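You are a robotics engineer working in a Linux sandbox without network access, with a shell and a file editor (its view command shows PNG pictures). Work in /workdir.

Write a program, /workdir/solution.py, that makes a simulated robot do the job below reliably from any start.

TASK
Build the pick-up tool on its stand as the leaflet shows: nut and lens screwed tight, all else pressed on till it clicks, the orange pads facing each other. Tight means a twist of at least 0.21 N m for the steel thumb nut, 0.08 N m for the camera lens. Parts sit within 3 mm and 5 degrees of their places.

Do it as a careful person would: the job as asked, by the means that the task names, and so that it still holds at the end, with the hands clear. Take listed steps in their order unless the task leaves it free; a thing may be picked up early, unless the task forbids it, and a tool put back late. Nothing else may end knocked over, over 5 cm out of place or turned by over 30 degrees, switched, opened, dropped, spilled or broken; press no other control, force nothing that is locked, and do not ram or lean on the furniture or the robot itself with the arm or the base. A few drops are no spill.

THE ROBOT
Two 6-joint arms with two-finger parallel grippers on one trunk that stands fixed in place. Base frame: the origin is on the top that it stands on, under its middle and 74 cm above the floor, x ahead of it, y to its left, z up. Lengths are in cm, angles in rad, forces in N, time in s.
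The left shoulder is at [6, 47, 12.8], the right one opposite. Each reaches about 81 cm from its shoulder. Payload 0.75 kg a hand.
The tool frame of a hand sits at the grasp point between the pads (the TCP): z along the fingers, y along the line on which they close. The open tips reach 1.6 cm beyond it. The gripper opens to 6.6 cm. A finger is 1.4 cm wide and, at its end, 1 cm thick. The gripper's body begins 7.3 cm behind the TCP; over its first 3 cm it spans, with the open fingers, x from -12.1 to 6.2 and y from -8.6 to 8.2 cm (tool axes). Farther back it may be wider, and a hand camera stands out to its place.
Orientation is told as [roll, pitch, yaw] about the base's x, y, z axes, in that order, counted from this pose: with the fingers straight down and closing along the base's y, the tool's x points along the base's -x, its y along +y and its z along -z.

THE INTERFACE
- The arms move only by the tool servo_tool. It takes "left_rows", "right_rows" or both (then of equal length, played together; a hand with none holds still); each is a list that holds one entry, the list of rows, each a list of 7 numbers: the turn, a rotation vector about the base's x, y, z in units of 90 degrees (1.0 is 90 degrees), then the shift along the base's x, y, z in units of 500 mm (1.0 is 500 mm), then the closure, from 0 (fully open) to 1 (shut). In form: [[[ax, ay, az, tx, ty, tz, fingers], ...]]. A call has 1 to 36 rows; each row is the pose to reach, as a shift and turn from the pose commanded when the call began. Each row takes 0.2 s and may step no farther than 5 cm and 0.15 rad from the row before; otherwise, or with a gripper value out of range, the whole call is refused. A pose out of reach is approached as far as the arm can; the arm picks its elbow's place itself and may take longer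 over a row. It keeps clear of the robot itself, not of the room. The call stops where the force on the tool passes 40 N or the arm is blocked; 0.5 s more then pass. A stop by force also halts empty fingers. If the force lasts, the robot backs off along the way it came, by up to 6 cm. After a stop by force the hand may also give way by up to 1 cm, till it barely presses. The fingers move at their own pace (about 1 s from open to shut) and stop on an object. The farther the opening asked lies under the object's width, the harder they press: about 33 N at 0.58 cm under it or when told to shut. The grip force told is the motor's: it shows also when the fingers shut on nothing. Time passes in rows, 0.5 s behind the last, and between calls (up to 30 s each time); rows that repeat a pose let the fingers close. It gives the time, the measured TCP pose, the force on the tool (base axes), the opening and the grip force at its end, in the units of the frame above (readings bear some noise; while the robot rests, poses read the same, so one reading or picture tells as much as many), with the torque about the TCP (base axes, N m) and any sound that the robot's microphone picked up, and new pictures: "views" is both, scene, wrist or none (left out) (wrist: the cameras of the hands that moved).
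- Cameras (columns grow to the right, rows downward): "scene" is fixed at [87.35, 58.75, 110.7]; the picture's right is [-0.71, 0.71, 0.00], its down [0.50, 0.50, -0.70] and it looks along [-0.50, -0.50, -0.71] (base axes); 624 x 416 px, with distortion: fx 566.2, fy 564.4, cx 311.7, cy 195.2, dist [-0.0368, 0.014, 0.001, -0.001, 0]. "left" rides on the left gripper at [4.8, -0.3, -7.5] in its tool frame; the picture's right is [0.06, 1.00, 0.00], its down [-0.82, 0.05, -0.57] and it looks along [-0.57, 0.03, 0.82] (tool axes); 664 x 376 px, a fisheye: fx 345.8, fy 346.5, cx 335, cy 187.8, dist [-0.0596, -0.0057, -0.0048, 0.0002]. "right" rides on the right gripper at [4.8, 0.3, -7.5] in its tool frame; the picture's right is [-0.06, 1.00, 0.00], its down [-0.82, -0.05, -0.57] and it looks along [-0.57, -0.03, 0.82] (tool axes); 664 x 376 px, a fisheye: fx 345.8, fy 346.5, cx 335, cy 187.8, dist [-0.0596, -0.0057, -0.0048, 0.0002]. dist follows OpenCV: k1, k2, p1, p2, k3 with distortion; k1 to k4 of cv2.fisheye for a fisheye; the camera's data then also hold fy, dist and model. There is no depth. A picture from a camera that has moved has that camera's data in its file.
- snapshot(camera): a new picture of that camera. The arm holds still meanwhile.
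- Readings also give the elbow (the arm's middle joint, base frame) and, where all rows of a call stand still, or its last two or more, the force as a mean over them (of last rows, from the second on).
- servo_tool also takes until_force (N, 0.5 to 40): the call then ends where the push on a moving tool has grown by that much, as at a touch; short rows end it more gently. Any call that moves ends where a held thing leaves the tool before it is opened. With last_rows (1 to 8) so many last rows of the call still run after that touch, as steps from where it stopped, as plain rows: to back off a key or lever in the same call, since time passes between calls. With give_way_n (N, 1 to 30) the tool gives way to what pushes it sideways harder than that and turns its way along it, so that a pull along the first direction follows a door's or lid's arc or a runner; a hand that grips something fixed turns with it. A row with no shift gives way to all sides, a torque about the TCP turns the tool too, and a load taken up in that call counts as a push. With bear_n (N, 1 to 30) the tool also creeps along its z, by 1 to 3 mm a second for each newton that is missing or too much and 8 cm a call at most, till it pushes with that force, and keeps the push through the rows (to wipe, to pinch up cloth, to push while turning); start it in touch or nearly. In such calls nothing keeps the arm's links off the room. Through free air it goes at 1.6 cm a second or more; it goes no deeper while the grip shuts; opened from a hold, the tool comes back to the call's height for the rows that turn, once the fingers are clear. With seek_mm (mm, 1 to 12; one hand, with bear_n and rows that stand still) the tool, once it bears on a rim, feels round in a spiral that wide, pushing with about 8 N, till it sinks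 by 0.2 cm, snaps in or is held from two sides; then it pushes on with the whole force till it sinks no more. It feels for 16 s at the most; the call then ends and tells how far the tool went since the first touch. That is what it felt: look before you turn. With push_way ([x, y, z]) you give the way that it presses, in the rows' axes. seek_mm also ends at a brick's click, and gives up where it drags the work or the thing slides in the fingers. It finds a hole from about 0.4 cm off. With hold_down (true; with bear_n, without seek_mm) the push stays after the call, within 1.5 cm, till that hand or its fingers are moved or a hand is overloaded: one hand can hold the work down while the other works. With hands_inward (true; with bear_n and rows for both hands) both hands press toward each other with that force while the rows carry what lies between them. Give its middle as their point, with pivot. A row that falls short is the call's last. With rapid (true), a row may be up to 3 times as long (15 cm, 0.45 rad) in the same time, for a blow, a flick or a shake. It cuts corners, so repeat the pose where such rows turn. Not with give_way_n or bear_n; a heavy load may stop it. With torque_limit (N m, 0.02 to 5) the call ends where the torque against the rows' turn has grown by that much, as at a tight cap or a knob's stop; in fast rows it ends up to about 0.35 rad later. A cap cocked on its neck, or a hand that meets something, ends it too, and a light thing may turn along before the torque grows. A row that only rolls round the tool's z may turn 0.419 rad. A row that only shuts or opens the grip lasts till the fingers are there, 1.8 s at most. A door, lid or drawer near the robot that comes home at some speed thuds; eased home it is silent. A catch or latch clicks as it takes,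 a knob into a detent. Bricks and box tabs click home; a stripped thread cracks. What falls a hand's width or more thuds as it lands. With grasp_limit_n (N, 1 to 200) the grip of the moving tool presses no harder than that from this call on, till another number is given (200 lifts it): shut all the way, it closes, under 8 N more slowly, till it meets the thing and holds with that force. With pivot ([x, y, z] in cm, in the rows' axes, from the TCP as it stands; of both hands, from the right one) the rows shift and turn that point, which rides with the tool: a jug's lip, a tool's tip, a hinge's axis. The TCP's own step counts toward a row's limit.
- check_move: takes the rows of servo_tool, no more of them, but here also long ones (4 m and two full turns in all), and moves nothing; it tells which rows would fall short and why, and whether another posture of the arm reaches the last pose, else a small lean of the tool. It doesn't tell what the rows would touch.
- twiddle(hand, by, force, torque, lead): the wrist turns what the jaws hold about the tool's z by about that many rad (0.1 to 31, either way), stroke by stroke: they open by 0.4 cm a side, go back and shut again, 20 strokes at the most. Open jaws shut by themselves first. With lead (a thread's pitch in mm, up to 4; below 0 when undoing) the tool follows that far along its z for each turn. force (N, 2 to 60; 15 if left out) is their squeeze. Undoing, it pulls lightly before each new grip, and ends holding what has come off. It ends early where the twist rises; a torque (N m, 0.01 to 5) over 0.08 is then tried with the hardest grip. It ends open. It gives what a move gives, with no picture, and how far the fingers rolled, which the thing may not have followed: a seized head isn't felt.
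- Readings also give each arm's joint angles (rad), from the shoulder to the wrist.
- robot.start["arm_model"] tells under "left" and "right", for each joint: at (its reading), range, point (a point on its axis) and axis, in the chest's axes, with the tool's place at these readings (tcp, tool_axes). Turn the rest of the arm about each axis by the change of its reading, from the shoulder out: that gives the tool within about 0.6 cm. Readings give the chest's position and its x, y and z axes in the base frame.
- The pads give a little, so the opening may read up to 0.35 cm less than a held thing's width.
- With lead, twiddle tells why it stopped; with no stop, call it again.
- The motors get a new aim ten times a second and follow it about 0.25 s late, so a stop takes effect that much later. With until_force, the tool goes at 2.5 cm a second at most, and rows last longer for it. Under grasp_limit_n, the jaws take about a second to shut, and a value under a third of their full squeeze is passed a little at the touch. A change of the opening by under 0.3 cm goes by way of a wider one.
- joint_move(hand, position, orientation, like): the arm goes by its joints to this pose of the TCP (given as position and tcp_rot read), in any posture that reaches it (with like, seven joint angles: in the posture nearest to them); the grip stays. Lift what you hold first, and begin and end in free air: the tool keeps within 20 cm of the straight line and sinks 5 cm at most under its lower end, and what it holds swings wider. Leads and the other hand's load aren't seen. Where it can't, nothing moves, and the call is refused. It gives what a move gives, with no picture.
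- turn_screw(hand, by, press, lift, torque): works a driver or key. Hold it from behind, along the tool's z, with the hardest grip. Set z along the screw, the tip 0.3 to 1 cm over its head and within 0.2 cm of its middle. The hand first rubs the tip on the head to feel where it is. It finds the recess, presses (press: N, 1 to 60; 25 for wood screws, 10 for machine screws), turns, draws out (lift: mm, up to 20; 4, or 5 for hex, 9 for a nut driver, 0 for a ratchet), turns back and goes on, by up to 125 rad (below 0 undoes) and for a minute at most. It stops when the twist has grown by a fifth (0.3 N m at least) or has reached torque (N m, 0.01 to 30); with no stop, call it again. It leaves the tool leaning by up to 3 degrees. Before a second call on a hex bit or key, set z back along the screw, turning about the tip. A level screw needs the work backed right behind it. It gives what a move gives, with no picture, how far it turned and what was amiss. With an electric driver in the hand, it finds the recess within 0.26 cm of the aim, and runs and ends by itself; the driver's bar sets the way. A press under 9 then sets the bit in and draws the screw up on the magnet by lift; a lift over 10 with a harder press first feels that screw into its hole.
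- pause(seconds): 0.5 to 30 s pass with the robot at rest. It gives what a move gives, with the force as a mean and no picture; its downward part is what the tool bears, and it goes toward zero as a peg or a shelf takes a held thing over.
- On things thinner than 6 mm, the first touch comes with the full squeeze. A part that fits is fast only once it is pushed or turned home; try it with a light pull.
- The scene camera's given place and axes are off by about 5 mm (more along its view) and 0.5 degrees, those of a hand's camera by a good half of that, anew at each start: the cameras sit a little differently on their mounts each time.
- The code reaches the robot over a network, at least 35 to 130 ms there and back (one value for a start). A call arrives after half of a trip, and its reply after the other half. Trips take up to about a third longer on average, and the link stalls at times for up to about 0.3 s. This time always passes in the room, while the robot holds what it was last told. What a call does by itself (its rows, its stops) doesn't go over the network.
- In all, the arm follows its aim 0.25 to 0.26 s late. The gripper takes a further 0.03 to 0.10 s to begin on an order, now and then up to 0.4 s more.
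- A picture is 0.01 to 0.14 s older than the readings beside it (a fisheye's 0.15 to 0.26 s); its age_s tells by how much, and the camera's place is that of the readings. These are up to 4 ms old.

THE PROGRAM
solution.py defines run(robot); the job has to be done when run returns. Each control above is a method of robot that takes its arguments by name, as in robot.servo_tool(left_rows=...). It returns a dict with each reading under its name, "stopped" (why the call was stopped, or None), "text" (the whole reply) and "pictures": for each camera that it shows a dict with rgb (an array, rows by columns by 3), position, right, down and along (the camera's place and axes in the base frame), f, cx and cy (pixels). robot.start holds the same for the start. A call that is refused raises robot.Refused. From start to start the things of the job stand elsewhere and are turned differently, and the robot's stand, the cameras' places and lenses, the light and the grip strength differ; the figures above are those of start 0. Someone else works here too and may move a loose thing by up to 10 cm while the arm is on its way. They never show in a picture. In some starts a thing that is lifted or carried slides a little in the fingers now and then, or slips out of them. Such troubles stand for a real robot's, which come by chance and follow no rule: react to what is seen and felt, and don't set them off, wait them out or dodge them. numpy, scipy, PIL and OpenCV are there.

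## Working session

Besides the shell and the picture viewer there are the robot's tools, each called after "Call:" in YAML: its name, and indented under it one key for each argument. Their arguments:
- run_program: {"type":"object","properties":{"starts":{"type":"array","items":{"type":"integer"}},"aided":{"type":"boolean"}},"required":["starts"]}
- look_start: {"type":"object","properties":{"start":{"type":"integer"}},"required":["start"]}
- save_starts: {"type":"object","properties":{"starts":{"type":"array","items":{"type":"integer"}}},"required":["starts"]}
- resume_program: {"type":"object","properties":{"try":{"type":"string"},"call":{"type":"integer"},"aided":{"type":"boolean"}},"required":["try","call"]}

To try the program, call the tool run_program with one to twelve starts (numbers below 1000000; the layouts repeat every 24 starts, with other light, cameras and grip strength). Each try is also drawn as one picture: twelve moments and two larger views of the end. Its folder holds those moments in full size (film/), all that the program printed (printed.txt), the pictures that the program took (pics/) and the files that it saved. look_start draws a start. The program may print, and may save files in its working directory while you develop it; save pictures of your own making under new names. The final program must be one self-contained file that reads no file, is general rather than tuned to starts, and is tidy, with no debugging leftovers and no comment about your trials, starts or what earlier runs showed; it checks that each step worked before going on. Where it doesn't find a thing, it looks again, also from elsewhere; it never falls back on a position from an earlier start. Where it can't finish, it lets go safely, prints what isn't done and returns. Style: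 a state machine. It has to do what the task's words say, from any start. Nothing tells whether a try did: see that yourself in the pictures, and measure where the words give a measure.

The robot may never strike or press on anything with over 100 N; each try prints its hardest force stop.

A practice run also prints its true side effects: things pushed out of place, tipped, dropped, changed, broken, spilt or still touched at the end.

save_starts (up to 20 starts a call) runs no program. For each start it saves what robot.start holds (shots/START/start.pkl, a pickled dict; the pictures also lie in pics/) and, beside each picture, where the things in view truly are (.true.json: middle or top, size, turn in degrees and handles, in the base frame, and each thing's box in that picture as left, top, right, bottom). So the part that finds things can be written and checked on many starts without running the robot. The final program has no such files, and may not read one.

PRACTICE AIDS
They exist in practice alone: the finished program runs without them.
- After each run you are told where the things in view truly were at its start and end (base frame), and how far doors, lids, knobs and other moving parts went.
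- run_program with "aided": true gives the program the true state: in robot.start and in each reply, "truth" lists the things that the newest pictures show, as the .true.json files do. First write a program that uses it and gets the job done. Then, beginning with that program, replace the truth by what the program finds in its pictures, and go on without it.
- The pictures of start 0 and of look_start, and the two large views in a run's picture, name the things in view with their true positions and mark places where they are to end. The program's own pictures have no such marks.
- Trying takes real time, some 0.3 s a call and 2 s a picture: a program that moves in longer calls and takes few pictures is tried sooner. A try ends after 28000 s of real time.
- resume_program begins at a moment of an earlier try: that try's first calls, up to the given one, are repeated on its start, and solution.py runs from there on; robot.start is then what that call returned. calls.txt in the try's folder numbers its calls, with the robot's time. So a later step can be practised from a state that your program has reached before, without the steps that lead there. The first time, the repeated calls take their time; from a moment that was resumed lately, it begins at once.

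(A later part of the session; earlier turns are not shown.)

View /workdir/v/a.png

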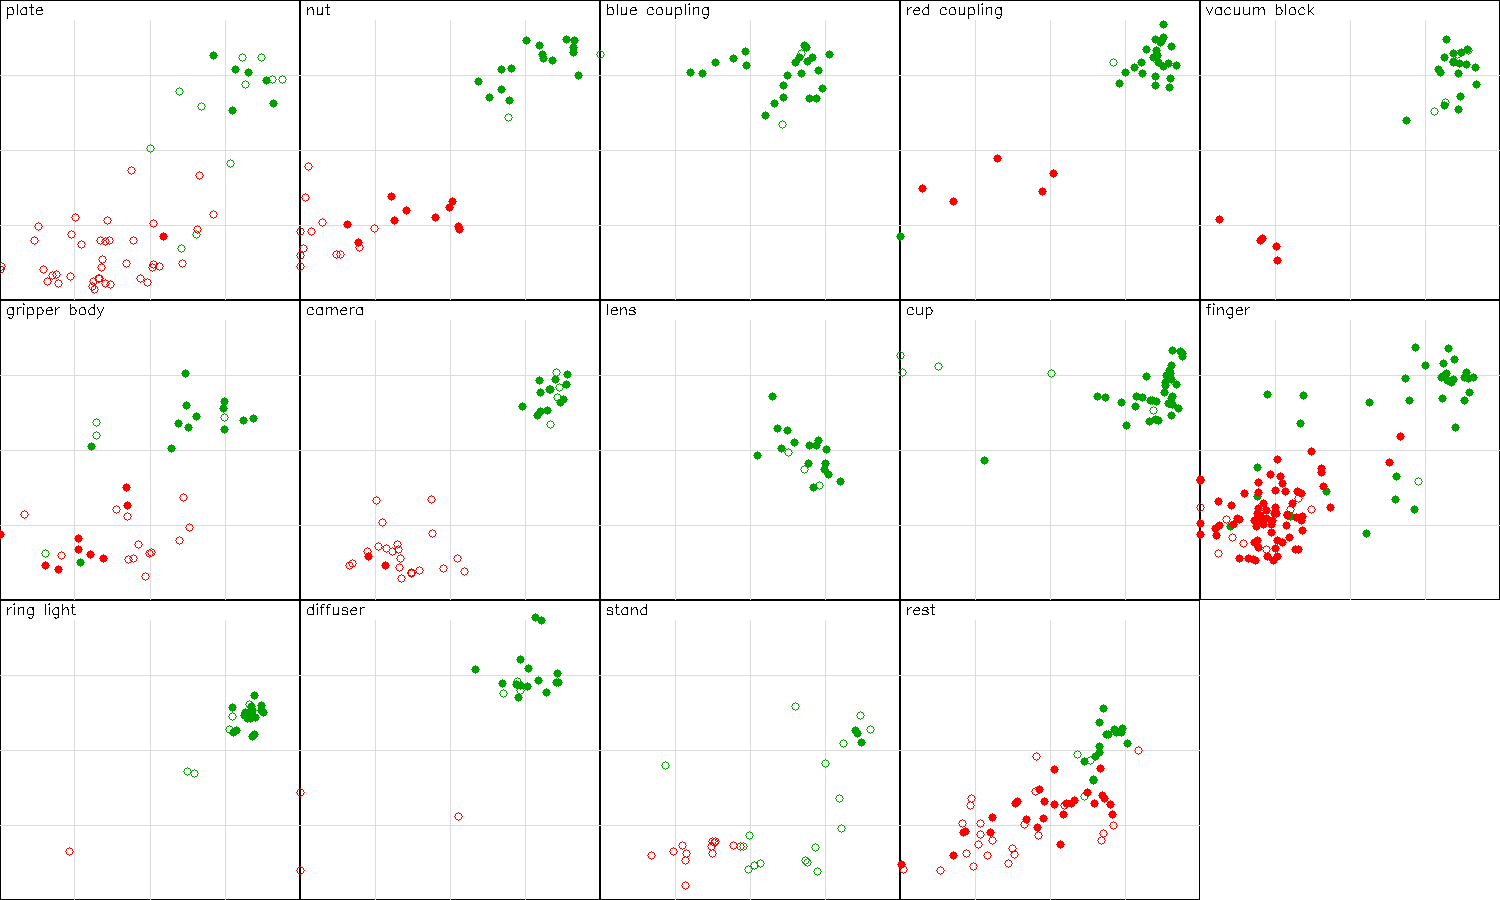

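```bash
cd /workdir; ls; wc -l src/* dev/*; cat src/ORDER
```

```text
build.py
dev
lay.py
mont.py
pics
runs
shots
solution.py
src
start0
v
    11 src/ORDER
    79 src/a_base.py
    69 src/b_models.py
   118 src/b_shape.py
   189 src/c_view.py
    33 src/d_kin.py
    75 src/e_belief.py
   177 src/f_arm.py
   167 src/g_find.py
    93 src/g_measure.py
   130 src/h_plan.py
   140 src/i_cell.py
    24 dev/crop.py
   102 dev/dims.py
    28 dev/e1.py
    42 dev/e2.py
    26 dev/fing.py
    17 dev/geo.py
    49 dev/lib0.py
    68 dev/load.py
    21 dev/t1.py
    11 dev/t10.py
    43 dev/t11.py
     6 dev/t12.py
    25 dev/t13.py
    10 dev/t14.py
     8 dev/t15.py
    19 dev/t16.py
    29 dev/t17.py
    26 dev/t18.py
    31 dev/t19.py
    18 dev/t2.py
    21 dev/t20.py
    23 dev/t21.py
    15 dev/t22.py
    18 dev/t3.py
    14 dev/t4.py
    22 dev/t5.py
    22 dev/t6.py
    10 dev/t7.py
     9 dev/t8.py
    22 dev/t9.py
    10 dev/truths.py
    28 dev/wrap.py
    14 dev/x1.py
    16 dev/x2.py
    80 dev/x3.py
     8 dev/x3a.py
     5 dev/x3b.py
    48 dev/x4.py
    19 dev/x5.py
     7 dev/x6.py
     0 dev/x_left.pkl
     1 dev/xs.pkl
  2296 total
a_base.py
b_shape.py
b_models.py
c_view.py
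d_kin.py
e_belief.py
f_arm.py
g_measure.py
h_plan.py
g_find.py
i_cell.py
```

```bash
cd /workdir; cat src/a_base.py src/b_shape.py src/b_models.py
```

```text
from collections import namedtuple
from functools import cache

import cv2
import numpy as np
from numpy.lib.stride_tricks import sliding_window_view
from scipy.linalg import block_diag
from scipy.spatial.transform import Rotation

# ----------------------------------------------------------------------------------------
# Poses (4x4 matrices, cm) and twists (turn, shift)
# ----------------------------------------------------------------------------------------

DEG = np.pi / 180
X, Y, Z = np.eye(3)
DOWN = np.diag([-1.0, 1.0, -1.0])


def turn(vector):
    return cv2.Rodrigues(np.asarray(vector, float))[0]


def turn_vector(matrix):
    return Rotation.from_matrix(matrix).as_rotvec()


def pose(position=(0, 0, 0), rotation=None):
    out = np.eye(4)
    out[:3, 3] = position
    if rotation is not None:
        out[:3, :3] = rotation
    return out


def flat(x, y, z=0.0, yaw=0.0):
    return pose((x, y, z), turn(Z * yaw))


def inverse(p):
    return pose(-p[:3, :3].T @ p[:3, 3], p[:3, :3].T)


def apply(p, points):
    return np.asarray(points, float) @ p[:3, :3].T + p[:3, 3]


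def moved(p, twist):
    """The pose after a twist given in its own axes."""
    return p @ pose(twist[3:], turn(twist[:3]))


def twist_between(a, b):
    d = inverse(a) @ b
    return np.r_[turn_vector(d[:3, :3]), d[:3, 3]]


def adjoint(p):
    """Carries a twist from the axes of p into the axes that p is given in."""
    out = np.zeros((6, 6))
    out[:3, :3] = out[3:, 3:] = p[:3, :3]
    out[3:, :3] = np.cross(p[:3, 3], p[:3, :3].T).T
    return out


def yaw_of(p):
    return np.arctan2(p[1, 0], p[0, 0])


def wrap(angle, period=2 * np.pi):
    return (angle + period / 2) % period - period / 2


def unit(v):
    return v / (np.linalg.norm(v, axis=-1, keepdims=True) + 1e-12)


def spread(turns_deg, shifts):
    """Covariance of a twist from its standard deviations."""
    return np.diag(np.r_[np.ones(3) * turns_deg * DEG, np.ones(3) * shifts] ** 2)
# ----------------------------------------------------------------------------------------
# Solid models made of boxes and upright round pieces
# ----------------------------------------------------------------------------------------


def box(material, size_x, size_y, z0, z1, x=0.0, y=0.0):
    return [(material, False, x, y, z0, z1, size_x / 2, size_y / 2)]


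def disc(material, diameter, z0, z1, x=0.0, y=0.0, bore=0.0):
    return [(material, True, x, y, z0, z1, diameter / 2, bore / 2)]


def rim(material, size_x, size_y, wall, z0, z1, x=0.0, y=0.0):
    pieces = []
    for side in (-1, 1):
        pieces += box(material, size_x, wall, z0, z1, x, y + side * (size_y - wall) / 2)
        pieces += box(material, wall, size_y - 2 * wall, z0, z1, x + side * (size_x - wall) / 2, y)
    return pieces


class Shape:
    """Pieces that rays can be cast at, and whose edges can be listed for a point of view."""

    def __init__(self, pieces, step=0.2):
        self.pieces = pieces
        self.material = np.array([MATERIALS.index(p[0]) for p in pieces])
        self.round = np.array([p[1] for p in pieces])
        self.x, self.y, self.z0, self.z1, self.a, self.b = np.array([p[2:] for p in pieces], float).T
        half_y = np.where(self.round, self.a, self.b)
        self.lows = np.c_[self.x - self.a, self.y - half_y, self.z0]
        self.highs = np.c_[self.x + self.a, self.y + half_y, self.z1]
        self.low, self.high = self.lows.min(0), self.highs.max(0)
        self.radius = np.hypot(*np.maximum(-self.low, self.high)[:2])
        self.corners = np.stack(np.meshgrid(*np.c_[self.low, self.high]), -1).reshape(-1, 3)
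        self.hull = np.stack(np.meshgrid(*(np.linspace(*ends, int(np.ptp(ends) / 2) + 2)
                                           for ends in np.c_[self.low, self.high])), -1).reshape(-1, 3)
        volumes = (self.highs - self.lows).prod(1)
        self.middle = volumes @ (self.lows + self.highs) / 2 / volumes.sum()
        sides = self.high - self.low
        self.girth = np.sqrt((sides[0] * sides[1] + 0.4 * sides[2] * sides[:2].mean()) / np.pi)
        self.step = step
        self.fixed_edges = [edge for i in range(len(pieces)) for edge in self._edges(i)]

    def _line(self, start, end):
        n = max(1, round(np.linalg.norm(end - start) / self.step))
        share = (np.arange(n)[:, None] + 0.5) / n
        return np.c_[start + share * (end - start), np.tile(unit(end - start), (n, 1))]

    def _edges(self, i):
        """Rows of a point and the edge's direction there."""
        low, high = self.lows[i], self.highs[i]
        if self.round[i]:
            for radius in (r for r in (self.a[i], self.b[i]) if r > 0):
                n = max(10, round(2 * np.pi * radius / self.step))
                c, s = np.cos(np.arange(n) * 2 * np.pi / n), np.sin(np.arange(n) * 2 * np.pi / n)
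                for z in [high[2]] + [low[2]] * bool(high[2] - low[2] > 0.05):
                    yield np.c_[self.x[i] + radius * c, self.y[i] + radius * s, 0 * c + z, -s, c, 0 * c]
            return
        ends = [{high[k]} if high[k] - low[k] < 0.05 else {low[k], high[k]} for k in range(3)]
        for k in range(3):
            for u in ends[(k + 1) % 3] if len(ends[k]) > 1 else ():
                for v in ends[(k + 2) % 3]:
                    yield self._line(np.roll([low[k], u, v], k), np.roll([high[k], u, v], k))

    def edges(self, eye):
        rows = list(self.fixed_edges)
        for i in np.flatnonzero(self.round & (self.z1 - self.z0 > 0.15)):
            away = eye[:2] - (self.x[i], self.y[i])
            if np.hypot(*away) > self.a[i] * 1.01:
                for side in (-1, 1):
                    angle = np.arctan2(away[1], away[0]) + side * np.arccos(self.a[i] / np.hypot(*away))
                    foot = np.array([self.x[i] + self.a[i] * np.cos(angle),
                                     self.y[i] + self.a[i] * np.sin(angle), self.z0[i]])
                    rows.append(self._line(foot, foot + Z * (self.z1[i] - self.z0[i])))
        rows = np.vstack(rows)
        return rows[:, :3], rows[:, 3:]

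    def cast(self, eye, rays):
        """For each ray: how many of its lengths away it hits, which piece, and which face (2 is level)."""
        rays = np.where(np.abs(rays) < 1e-9, 1e-9, rays)
        t0 = (self.lows - eye)[None] / rays[:, None]
        t1 = (self.highs - eye)[None] / rays[:, None]
        near, far = np.minimum(t0, t1), np.maximum(t0, t1)
        enter, leave, face = near.max(2), far.min(2), near.argmax(2)
        k = self.round
        if k.any():
            offset = eye[:2] - np.c_[self.x[k], self.y[k]]
            square = (rays[:, :2] ** 2).sum(1)[:, None]
            middle = -(rays[:, :2] @ offset.T) / square
            miss = (offset ** 2).sum(1) - middle ** 2 * square
            outer = np.sqrt(np.maximum(self.a[k] ** 2 - miss, 0) / square)
            inner = np.sqrt(np.maximum(self.b[k] ** 2 - miss, 0) / square)
            start = np.maximum(near[:, k, 2], middle - outer)
            side = np.where(start > near[:, k, 2], 0, 2)
            in_bore = np.abs(start - middle) < inner
            enter[:, k] = np.where(in_bore, middle + inner, start)
            leave[:, k] = np.minimum(far[:, k, 2], middle + outer)
            face[:, k] = np.where(in_bore, 1, side)
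        enter[(enter >= leave) | (enter < 0)] = np.inf
        piece = enter.argmin(1)
        rows = np.arange(len(rays))
        return enter[rows, piece], piece, face[rows, piece]

    def lowest(self, rotation):
        """The height of the lowest point when the shape is turned so."""
        up, half = rotation[2], (self.highs - self.lows) / 2
        across = np.where(self.round, self.a * np.hypot(*up[:2]), half[:, :2] @ np.abs(up[:2]))
        return ((self.lows + half) @ up - half[:, 2] * abs(up[2]) - across).min()

    def distance(self, points, stretch=1):
        """How far each point is from the shape, taken as reaching down to the bench; heights count stretched."""
        dx, dy = np.abs(points[:, :1] - self.x), np.abs(points[:, 1:2] - self.y)
        ex, ey = dx - self.a, dy - self.b
        beside = np.where(self.round, np.hypot(dx, dy) - self.a,
                          np.hypot(np.maximum(ex, 0), np.maximum(ey, 0)) + np.minimum(np.maximum(ex, ey), 0))
        above = (points[:, 2:] - self.z1) * stretch
        return (np.hypot(np.maximum(beside, 0), np.maximum(above, 0)) + np.minimum(np.maximum(beside, above), 0)).min(1)
TABLE_COLOUR = np.array([110.0, 140.0, 170.0])
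COLOURS = {  # side, top
    "alu": ((130, 130, 135), (185, 182, 185)),
    "steel": ((95, 110, 120), (170, 165, 160)),
    "stand": ((55, 62, 72), (75, 85, 100)),
    "black": ((30, 32, 35), (45, 45, 48)),
    "white": ((170, 172, 172), (235, 240, 240)),
    "red": ((150, 40, 40), (190, 60, 55)),
    "blue": ((35, 70, 160), (55, 100, 195)),
    "green": ((40, 120, 55), (70, 160, 85)),
    "orange": ((215, 100, 35), (220, 110, 45)),
    "brass": ((120, 105, 35), (190, 150, 55)),
    "yellow": ((175, 165, 45), (205, 195, 70)),
    "glass": ((45, 45, 95), (45, 45, 95)),
    "slate": ((75, 90, 110), (140, 140, 155)),
    "socket": ((45, 43, 42), (70, 66, 64)),
    "hole": ((40, 40, 42), (40, 40, 42)),
}
MATERIALS = list(COLOURS)
FACE_COLOURS = np.array(list(COLOURS.values()), float)


def both(make):
    return make(-1) + make(1)


def coupling(colour):
    return disc("steel", 1.39, 0, 1.44) + disc(colour, 1.39, 1.44, 2.5) + disc("hole", 0.56, 2.5, 2.51)


def nipple(colour, x):
    return disc(colour, 1.76, 0.8, 0.82, x, -3.8) + disc("brass", 0.6, 0.8, 1.7, x, -3.8)


STAND_TOP = 4.3
MODELS = {
    "stand": (box("stand", 16.3, 9.0, 0, 0.8) + disc("stand", 4.7, 0.8, 3.45) + disc("steel", 6.2, 3.45, STAND_TOP)
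              + disc("steel", 0.6, STAND_TOP, 7.96) + disc("steel", 0.44, STAND_TOP, 5.55, 0, 2.6)
              + box("yellow", 7.0, 1.25, 0.8, 0.81, 0, -3.6)
              + both(lambda s: box("stand", 0.95, 7.95, 0.8, STAND_TOP, 7.2 * s)
                     + box("stand", 2.0, 1.8, 0, 0.35, 9.15 * s))),
    "plate": (box("alu", 19, 9.6, 0, 0.8) + disc("alu", 3.8, 0.8, 2.4) + disc("hole", 0.66, 2.4, 2.41)
              + disc("hole", 0.6, 0.8, 0.81, 0, 2.6) + nipple("red", -2.6) + nipple("blue", 0.8)
              + rim("alu", 4.7, 4.7, 0.3, 0.8, 1.4, -6.6) + rim("alu", 5.9, 3.3, 0.3, 0.8, 1.4, 6.2, -1.8)
              + rim("alu", 5.7, 2.5, 0.3, 0.8, 1.4, 6.2, 3.3)),
    "nut": disc("steel", 1.6, 0, 0.7) + disc("steel", 2.75, 0.7, 1.9) + disc("hole", 0.64, 1.9, 1.91),
    "blue coupling": coupling("blue"),
    "red coupling": coupling("red"),
    "vacuum block": (box("brass", 5, 1.8, 0, 2.33)
                     + both(lambda s: disc("steel", 1.0, 2.33, 5.39, 1.6 * s) + disc("steel", 0.44, 5.39, 6.1, 1.6 * s))),
    "gripper body": (box("slate", 5.2, 2.6, 0, 4.0)
                     + both(lambda s: rim("socket", 1.64, 2.04, 0.28, 4.0, 4.8, 1.6 * s)
                            + box("black", 3.8, 0.02, 2.2, 2.8, 0, 1.3 * s))),
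    "camera": (box("black", 4, 4, 0, 4.42) + disc("steel", 3.42, 4.42, 5.0, bore=2.58)
               + both(lambda s: box("yellow", 2.65, 0.02, 1.94, 3.17, 0, 2 * s)
                      + box("yellow", 0.02, 2.65, 1.94, 3.17, 2 * s))),
    "lens": (disc("black", 2.5, 0, 0.83) + disc("black", 3.87, 0.83, 2.09) + disc("black", 3.35, 2.09, 3.3)
             + disc("black", 3.35, 3.3, 3.6, bore=2.84) + disc("glass", 2.84, 3.3, 3.31)),
    "cup": disc("green", 1.34, 0, 1.14) + disc("green", 1.52, 1.14, 1.71) + disc("green", 1.82, 1.71, 1.9),
    "finger": box("steel", 0.98, 1.38, 0, 4.4) + box("orange", 0.31, 1.38, 2.87, 4.4, 0.645),
    "ring light": (disc("black", 5.78, 0, 0.94, bore=3.5) + disc("black", 5.1, 0.94, 1.6, bore=3.5)
                   + disc("yellow", 4.65, 1.6, 1.61, bore=3.96)),
    "diffuser": disc("white", 5.77, 0, 0.75, bore=5.3) + disc("white", 5.77, 0.75, 1.1, bore=3.15),
    "rest": box("alu", 9, 4, 0, 0.45) + both(lambda s: rim("alu", 1.8, 2.25, 0.3, 0.45, 1.4, 2.15 * s)),
    "leaflet": [piece for k in range(9) for piece in box("white", 42, 1.5, 0, 3 * k + 2, 0, 1.5 * k + 0.75)],
    "pole": disc("alu", 11.5, 0, 4.5) + disc("black", 9.5, 4.5, 12) + disc("slate", 6, 12, 90),
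    "arm base": disc("black", 20, 0, 1.5) + disc("black", 14, 1.5, 17),
}
SHAPES = {kind: Shape(pieces) for kind, pieces in MODELS.items()}
```

```bash
cd /workdir; cat src/c_view.py src/d_kin.py src/e_belief.py
```

```text
# ----------------------------------------------------------------------------------------
# Pictures, and fitting a model's edges to them
# ----------------------------------------------------------------------------------------


class Lens:
    """The fisheye model of a hand's camera."""

    def __init__(self, picture):
        self.focal = np.array([picture["f"], picture["fy"]], float)
        self.centre = np.array([picture["cx"], picture["cy"]], float)
        self.dist = np.array(picture["dist"], float)
        self.height, self.width = picture["rgb"].shape[:2]
        self.angles = np.linspace(0, 1.25, 600)
        self.radii = self._radius(self.angles)
        self.grid = np.dstack(np.meshgrid(np.arange(self.width), np.arange(self.height))).astype(float)
        self.grid_rays = self.rays(self.grid)

    def _radius(self, angle):
        s = angle * angle
        k = self.dist
        return angle * (1 + s * (k[0] + s * (k[1] + s * (k[2] + s * k[3]))))

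    def project(self, points):
        r = np.hypot(points[..., 0], points[..., 1]) + 1e-12
        scale = self._radius(np.minimum(np.arctan2(r, points[..., 2]), 1.4)) / r
        return points[..., :2] * scale[..., None] * self.focal + self.centre

    def rays(self, pixels):
        d = (np.asarray(pixels, float) - self.centre) / self.focal
        r = np.hypot(d[..., 0], d[..., 1]) + 1e-12
        angle = np.interp(r, self.radii, self.angles)
        return np.concatenate([d * (np.sin(angle) / r)[..., None], np.cos(angle)[..., None]], -1)


def sample(image, pixels, how=cv2.INTER_LINEAR):
    """The image's values at an array of pixel positions; zero outside it."""
    rows = np.asarray(pixels, np.float32).reshape(-1, 2)
    padded = np.zeros((-(-max(len(rows), 1) // 256) * 256, 2), np.float32)
    padded[:len(rows)] = rows
    values = cv2.remap(image, padded.reshape(-1, 256, 2), None, how)
    return values.reshape(len(padded), -1)[:len(rows)].reshape(np.shape(pixels)[:-1] + image.shape[2:])


class View:
    """One picture of a hand's camera, with its colours scaled so that the bench has a set colour."""

    FINGER = [[(0.55, -0.03, 1.65), (-0.6, -0.03, 1.65), (0.55, 0.15, 1.65), (-0.9, -0.03, -6.5),
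               (0.9, 3.3, -3.8), (0.9, 3.3, -7.0), (1.3, 0.0, -7.0)],
              [(1.3, 0.7, -3.6), (2.0, 0.7, -3.9), (2.9, 0.7, -5.2), (1.3, 3.2, -3.6), (2.0, 2.6, -3.9),
               (2.9, 2.3, -5.2), (2.9, 0.1, -7.4), (2.9, 4.0, -7.4), (0.9, 0.0, -6.0)]]

    def __init__(self, picture, lens, mount, opening):
        self.lens = lens
        self.clear = self._clear_part(mount, opening)
        rgb = picture["rgb"].astype(np.float32)
        some = rgb[::4, ::4][self.clear[::4, ::4] > 0]
        bluish = some[(some[:, 2] > 1.12 * some[:, 0] + 4) & (some[:, 1] > some[:, 0]) & (some[:, 1] > 70)]
        bench = np.median(bluish if len(bluish) > 200 else some, axis=0)
        self.image = rgb * (TABLE_COLOUR / bench).astype(np.float32)
        smooth = cv2.GaussianBlur(self.image, (0, 0), 0.6)
        self.slope_x = cv2.Scharr(smooth, cv2.CV_32F, 1, 0, scale=1 / 32)
        self.slope_y = cv2.Scharr(smooth, cv2.CV_32F, 0, 1, scale=1 / 32)

    def _clear_part(self, mount, opening):
        """The part of the picture that neither the fingers nor the lens's rim hide."""
        lens = self.lens
        clear = (lens.grid_rays[..., 2] > np.cos(1.03)).astype(np.uint8)
        share = np.linspace(0, 1, 8)[:, None, None, None]
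        for side in (-1, 1):
            for corners in self.FINGER:
                corners = apply(inverse(mount), (np.array(corners) + (0, opening / 2, 0)) * (1, side, 1))
                pixels = lens.project(corners[:, None] * share + corners * (1 - share)).reshape(-1, 2)
                cv2.fillConvexPoly(clear, cv2.convexHull(pixels.round().astype(np.int32)), 0)
        return cv2.erode(clear, np.ones((7, 7), np.uint8), borderValue=0)


class Outline:
    """The edge points of a shape that a view can see, with the colour step expected across each."""

    def __init__(self, view, shape, seen_at, hiders=(), on_table=False):
        lens = view.lens
        back = inverse(seen_at)
        eye = back[:3, 3]
        points, along = shape.edges(eye)
        local = apply(seen_at, points)
        pixels = lens.project(local)
        keep = sample(view.clear, pixels, cv2.INTER_NEAREST) > 0
        points, along, local, pixels = points[keep], along[keep], local[keep], pixels[keep]
        distance = np.linalg.norm(local, axis=1)
        keep = shape.cast(eye, unit(points - eye))[0] > distance - 0.08
        stretch = lens.project(local + 0.01 * along @ seen_at[:3, :3].T) - pixels
        normals = unit(stretch)[:, ::-1] * (1, -1)
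        sides, depths = [], []
        for side in (-1, 1):
            reach, piece, face = shape.cast(eye, lens.rays(pixels + side * 1.2 * normals) @ seen_at[:3, :3])
            sides.append(np.where(np.isfinite(reach), shape.material[piece] * 3 + face, -1))
            depths.append(np.minimum(reach, 1e3))
            for other, other_at in hiders:
                rays = lens.rays(pixels + side * 3 * normals) @ other_at[:3, :3]
                keep &= other.cast(inverse(other_at)[:3, 3], rays)[0] > distance
        keep &= (sides[0] != sides[1]) | (np.abs(depths[0] - depths[1]) > 1)
        colours = [np.where((s < 0)[:, None], TABLE_COLOUR, FACE_COLOURS[s // 3, 1 * (s % 3 == 2)]) for s in sides]
        known = (sides[0] // 3 != sides[1] // 3) & (on_table | (np.minimum(*sides) >= 0))
        contrast = (colours[1] - colours[0]) * known[:, None]
        self.contrast = (unit(contrast) * (np.linalg.norm(contrast, axis=1, keepdims=True) > 60))[keep]
        self.weight = np.minimum(np.linalg.norm(stretch, axis=1) * 100 * shape.step / 4, 1)[keep]
        self.points, self.pixels, self.normals = points[keep], pixels[keep], normals[keep]

    def strength(self, view, shifts):
        """How strong a matching edge the picture has at each point, for each shift of the points."""
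        at = self.pixels[:, None] + shifts
        slope = (sample(view.slope_x, at) * self.normals[:, :1, None]
                 + sample(view.slope_y, at) * self.normals[:, 1:, None])
        size = np.linalg.norm(slope, axis=2)
        agree = np.einsum("nsc,nc->ns", slope, self.contrast) / (size + 1e-6)
        agree = np.where(self.contrast.any(1)[:, None], np.clip(0.6 + agree, 0.1, 1), 1)
        return size * agree * (sample(view.clear, at, cv2.INTER_NEAREST) > 0)


def pixel_jacobian(lens, seen_at, points):
    """How the points' pixels move with a twist of the shape."""
    local = apply(seen_at, points)
    pixels = lens.project(local)
    by_shift = np.stack([(lens.project(local + 1e-4 * seen_at[:3, k]) - pixels) / 1e-4 for k in range(3)], 2)
    return np.concatenate([np.cross(points[:, None], by_shift), by_shift], 2)


class Fit:
    """A shape's pose in a camera's frame, refined on the picture's edges from a guess with a covariance."""

    NOISE = 1.2

    def __init__(self, view, shape, guess, doubt, search=0, hiders=(), on_table=False, start=None):
        self.view, self.guess, self.prior = view, guess, np.linalg.inv(doubt)
        self.seen_at = guess if start is None else start
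        self.information, self.pull, self.support, self.count = np.zeros((6, 6)), np.zeros(6), 0.0, 0.0
        for stage, widths in enumerate([()] * bool(search) + [(4, 3, 2.5, 2), (2, 1.5, 1.2, 1), (1, 0.8, 0.7, 0.7)]):
            self.outline = Outline(view, shape, self.seen_at, hiders, on_table)
            if len(self.outline.points) < 8:
                self.support = 0.0
                return
            if widths:
                self._refine(widths)
            else:
                self._search(search)
        self.doubt = np.linalg.inv(self.prior + self.information)

    def _search(self, reach):
        """Slides the whole outline over the picture and takes the best place."""
        outline = self.outline
        steps = np.arange(-reach, reach + 0.1, 1.5)
        shifts = np.dstack(np.meshgrid(steps, steps)).reshape(-1, 2)
        few = np.linspace(0, len(outline.points) - 1, min(160, len(outline.points))).astype(int)
        for name in ("points", "pixels", "normals", "contrast", "weight"):
            setattr(outline, name, getattr(outline, name)[few])
        strength = outline.strength(self.view, shifts)
        score = outline.weight @ (strength / (strength + 8))
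        best = shifts[np.argmax(score * (1 - 0.15 * (shifts ** 2).sum(1) / reach ** 2))]
        jacobian = pixel_jacobian(self.view.lens, self.seen_at, outline.points).reshape(-1, 6) / np.sqrt(len(few))
        wanted = np.tile(best, len(few)) / np.sqrt(len(few))
        step = np.linalg.solve(jacobian.T @ jacobian + self.prior, jacobian.T @ wanted)
        self.seen_at = moved(self.seen_at, step)

    def _refine(self, widths):
        outline, lens = self.outline, self.view.lens
        offsets = np.arange(-2.5 * widths[0] - 1, 2.5 * widths[0] + 1.1, 0.5)
        profile = outline.strength(self.view, outline.normals[:, None] * offsets[:, None])
        before, here, after = profile[:, :-2], profile[:, 1:-1], profile[:, 2:]
        peak = (here > before) & (here >= after) & (here > 1.5)
        place = offsets[1:-1] + 0.25 * (before - after) / np.minimum(before - 2 * here + after, -1e-6) * peak
        worth = peak * here ** 2 / (here ** 2 + 6.0 ** 2)
        for width in widths:
            jacobian = np.einsum("nk,nkj->nj", outline.normals, pixel_jacobian(lens, self.seen_at, outline.points))
            now = ((lens.project(apply(self.seen_at, outline.points)) - outline.pixels) * outline.normals).sum(1)
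            miss = place - now[:, None]
            belief = worth * np.exp(-0.5 * (miss / width) ** 2)
            total = belief.sum(1) + 1e-9
            weight = outline.weight * total / (total + 0.25)
            residual = (belief * miss).sum(1) / total
            scaled = jacobian.T * weight / max(self.NOISE, width) ** 2
            self.information = scaled @ jacobian
            step = np.linalg.solve(self.information + self.prior,
                                   scaled @ residual + self.prior @ twist_between(self.seen_at, self.guess))
            self.pull = scaled @ residual - self.information @ step
            self.seen_at = moved(self.seen_at, step)
        self.count = outline.weight.sum()
        self.support = outline.weight @ belief.max(1) / self.count
        self.residual, self.weight = residual, weight
# ----------------------------------------------------------------------------------------
# The arm's kinematics (six joints; the left arm's turning joints are mirrored to the right's sense)
# ----------------------------------------------------------------------------------------

UPPER_ARM = np.array([5.95, 0.0, 30.0])
FOREARM = 30.0
HAND = 19.98


def chain(shoulder, q):
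    """The tool's pose, and a point on and the direction of each joint's axis."""
    waist = turn(Z * q[0])
    upper = waist @ turn(Y * q[1])
    fore = upper @ turn(Y * q[2])
    rolled = fore @ turn(Z * q[3])
    tool = rolled @ turn(Y * q[4]) @ turn(Z * q[5])
    elbow = shoulder + upper @ UPPER_ARM
    wrist = elbow + fore[:, 2] * FOREARM
    points = np.array([shoulder, shoulder, elbow, wrist, wrist, wrist])
    axes = np.array([Z, waist[:, 1], waist[:, 1], fore[:, 2], rolled[:, 1], tool[:, 2]])
    return pose(wrist + tool[:, 2] * HAND, tool), points, axes


def joints_for(shoulder, tool):
    wrist = tool[:3, 3] - tool[:3, 2] * HAND - shoulder
    upper, slant = np.linalg.norm(UPPER_ARM), np.arctan2(UPPER_ARM[0], UPPER_ARM[2])
    bend = np.arccos(np.clip((wrist @ wrist - upper ** 2 - FOREARM ** 2) / (2 * upper * FOREARM), -1, 1))
    lift = (np.arctan2(np.hypot(*wrist[:2]), wrist[2]) - slant
            - np.arctan2(FOREARM * np.sin(bend), upper + FOREARM * np.cos(bend)))
    waist = np.arctan2(wrist[1], wrist[0])
    rest = (turn(Z * waist) @ turn(Y * (lift + bend + slant))).T @ tool[:3, :3]
    return np.array([waist, lift, bend + slant, np.arctan2(rest[1, 2], rest[0, 2]),
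                     np.arccos(np.clip(rest[2, 2], -1, 1)), np.arctan2(rest[2, 1], -rest[2, 0])])
# ----------------------------------------------------------------------------------------
# What is believed about the arms' errors and the things' poses: one Kalman filter
# ----------------------------------------------------------------------------------------


class Belief:
    def __init__(self):
        self.cov = np.zeros((0, 0))
        self.slots = {}

    def reset(self, owner, cov):
        """Forgets all about an owner's errors but this covariance."""
        if owner not in self.slots:
            self.slots[owner] = np.arange(len(cov)) + len(self.cov)
            self.cov = np.pad(self.cov, (0, len(cov)))
        self.evolve(owner, np.zeros(len(cov)), cov)

    def evolve(self, owner, kept, noise):
        slot = self.slots[owner]
        self.cov[slot] *= kept[:, None]
        self.cov[:, slot] *= kept
        self.cov[np.ix_(slot, slot)] += noise

    def derive(self, owner, jacobians, noise):
        """Makes an owner's errors those that follow from others', plus some of its own."""
        slot, jacobian = self._stack(jacobians)
        own = self.slots[owner]
        cross = jacobian @ self.cov[slot]
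        inner = cross[:, slot] @ jacobian.T + noise
        self.cov[own], self.cov[:, own] = cross, cross.T
        self.cov[np.ix_(own, own)] = inner

    def doubt(self, jacobians):
        slot, jacobian = self._stack(jacobians)
        return jacobian @ self.cov[np.ix_(slot, slot)] @ jacobian.T

    def learn(self, jacobians, information, pull):
        """Takes in a measurement, given as its information matrix and its pull on the prediction."""
        slot, jacobian = self._stack(jacobians)
        cross = self.cov[:, slot] @ jacobian.T
        gain = cross @ np.linalg.inv(np.eye(len(pull)) + information @ jacobian @ cross[slot])
        self.cov -= gain @ information @ cross.T
        self.cov = (self.cov + self.cov.T) / 2
        change = gain @ pull
        for owner, slot in self.slots.items():
            owner.correct(change[slot])

    def _stack(self, jacobians):
        return np.concatenate([self.slots[owner] for owner in jacobians]), np.hstack(list(jacobians.values()))


class Thing:
    """A part or a fixture. Its pose is in the base frame, or in the tool frame of the arm that holds it."""

    def __init__(self, kind, at):
        self.kind, self.at, self.shape = kind, at, SHAPES[kind]
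        self.holder = None

    def correct(self, twist):
        self.at = moved(self.at, twist)

    def footprint(self):
        """An upright shape that encloses the thing, and its pose."""
        if self.at[2, 2] > 0.95:
            return self.shape, self.at
        axis = self.at[:2, 2] if self.at[2, 2] > -0.9 else self.at[:2, 0]
        level = flat(*self.at[:2, 3], 0, np.arctan2(axis[1], axis[0]))
        corners = apply(inverse(level) @ self.at, self.shape.corners)
        low, high = corners.min(0), corners.max(0)
        return Shape(box("black", *(high - low)[:2], 0, high[2], *(high + low)[:2] / 2), 9), level


def gap(a, b):
    """The distance between the circles that enclose two things' feet."""
    return np.linalg.norm((a.at - b.at)[:2, 3]) - a.shape.radius - b.shape.radius
```

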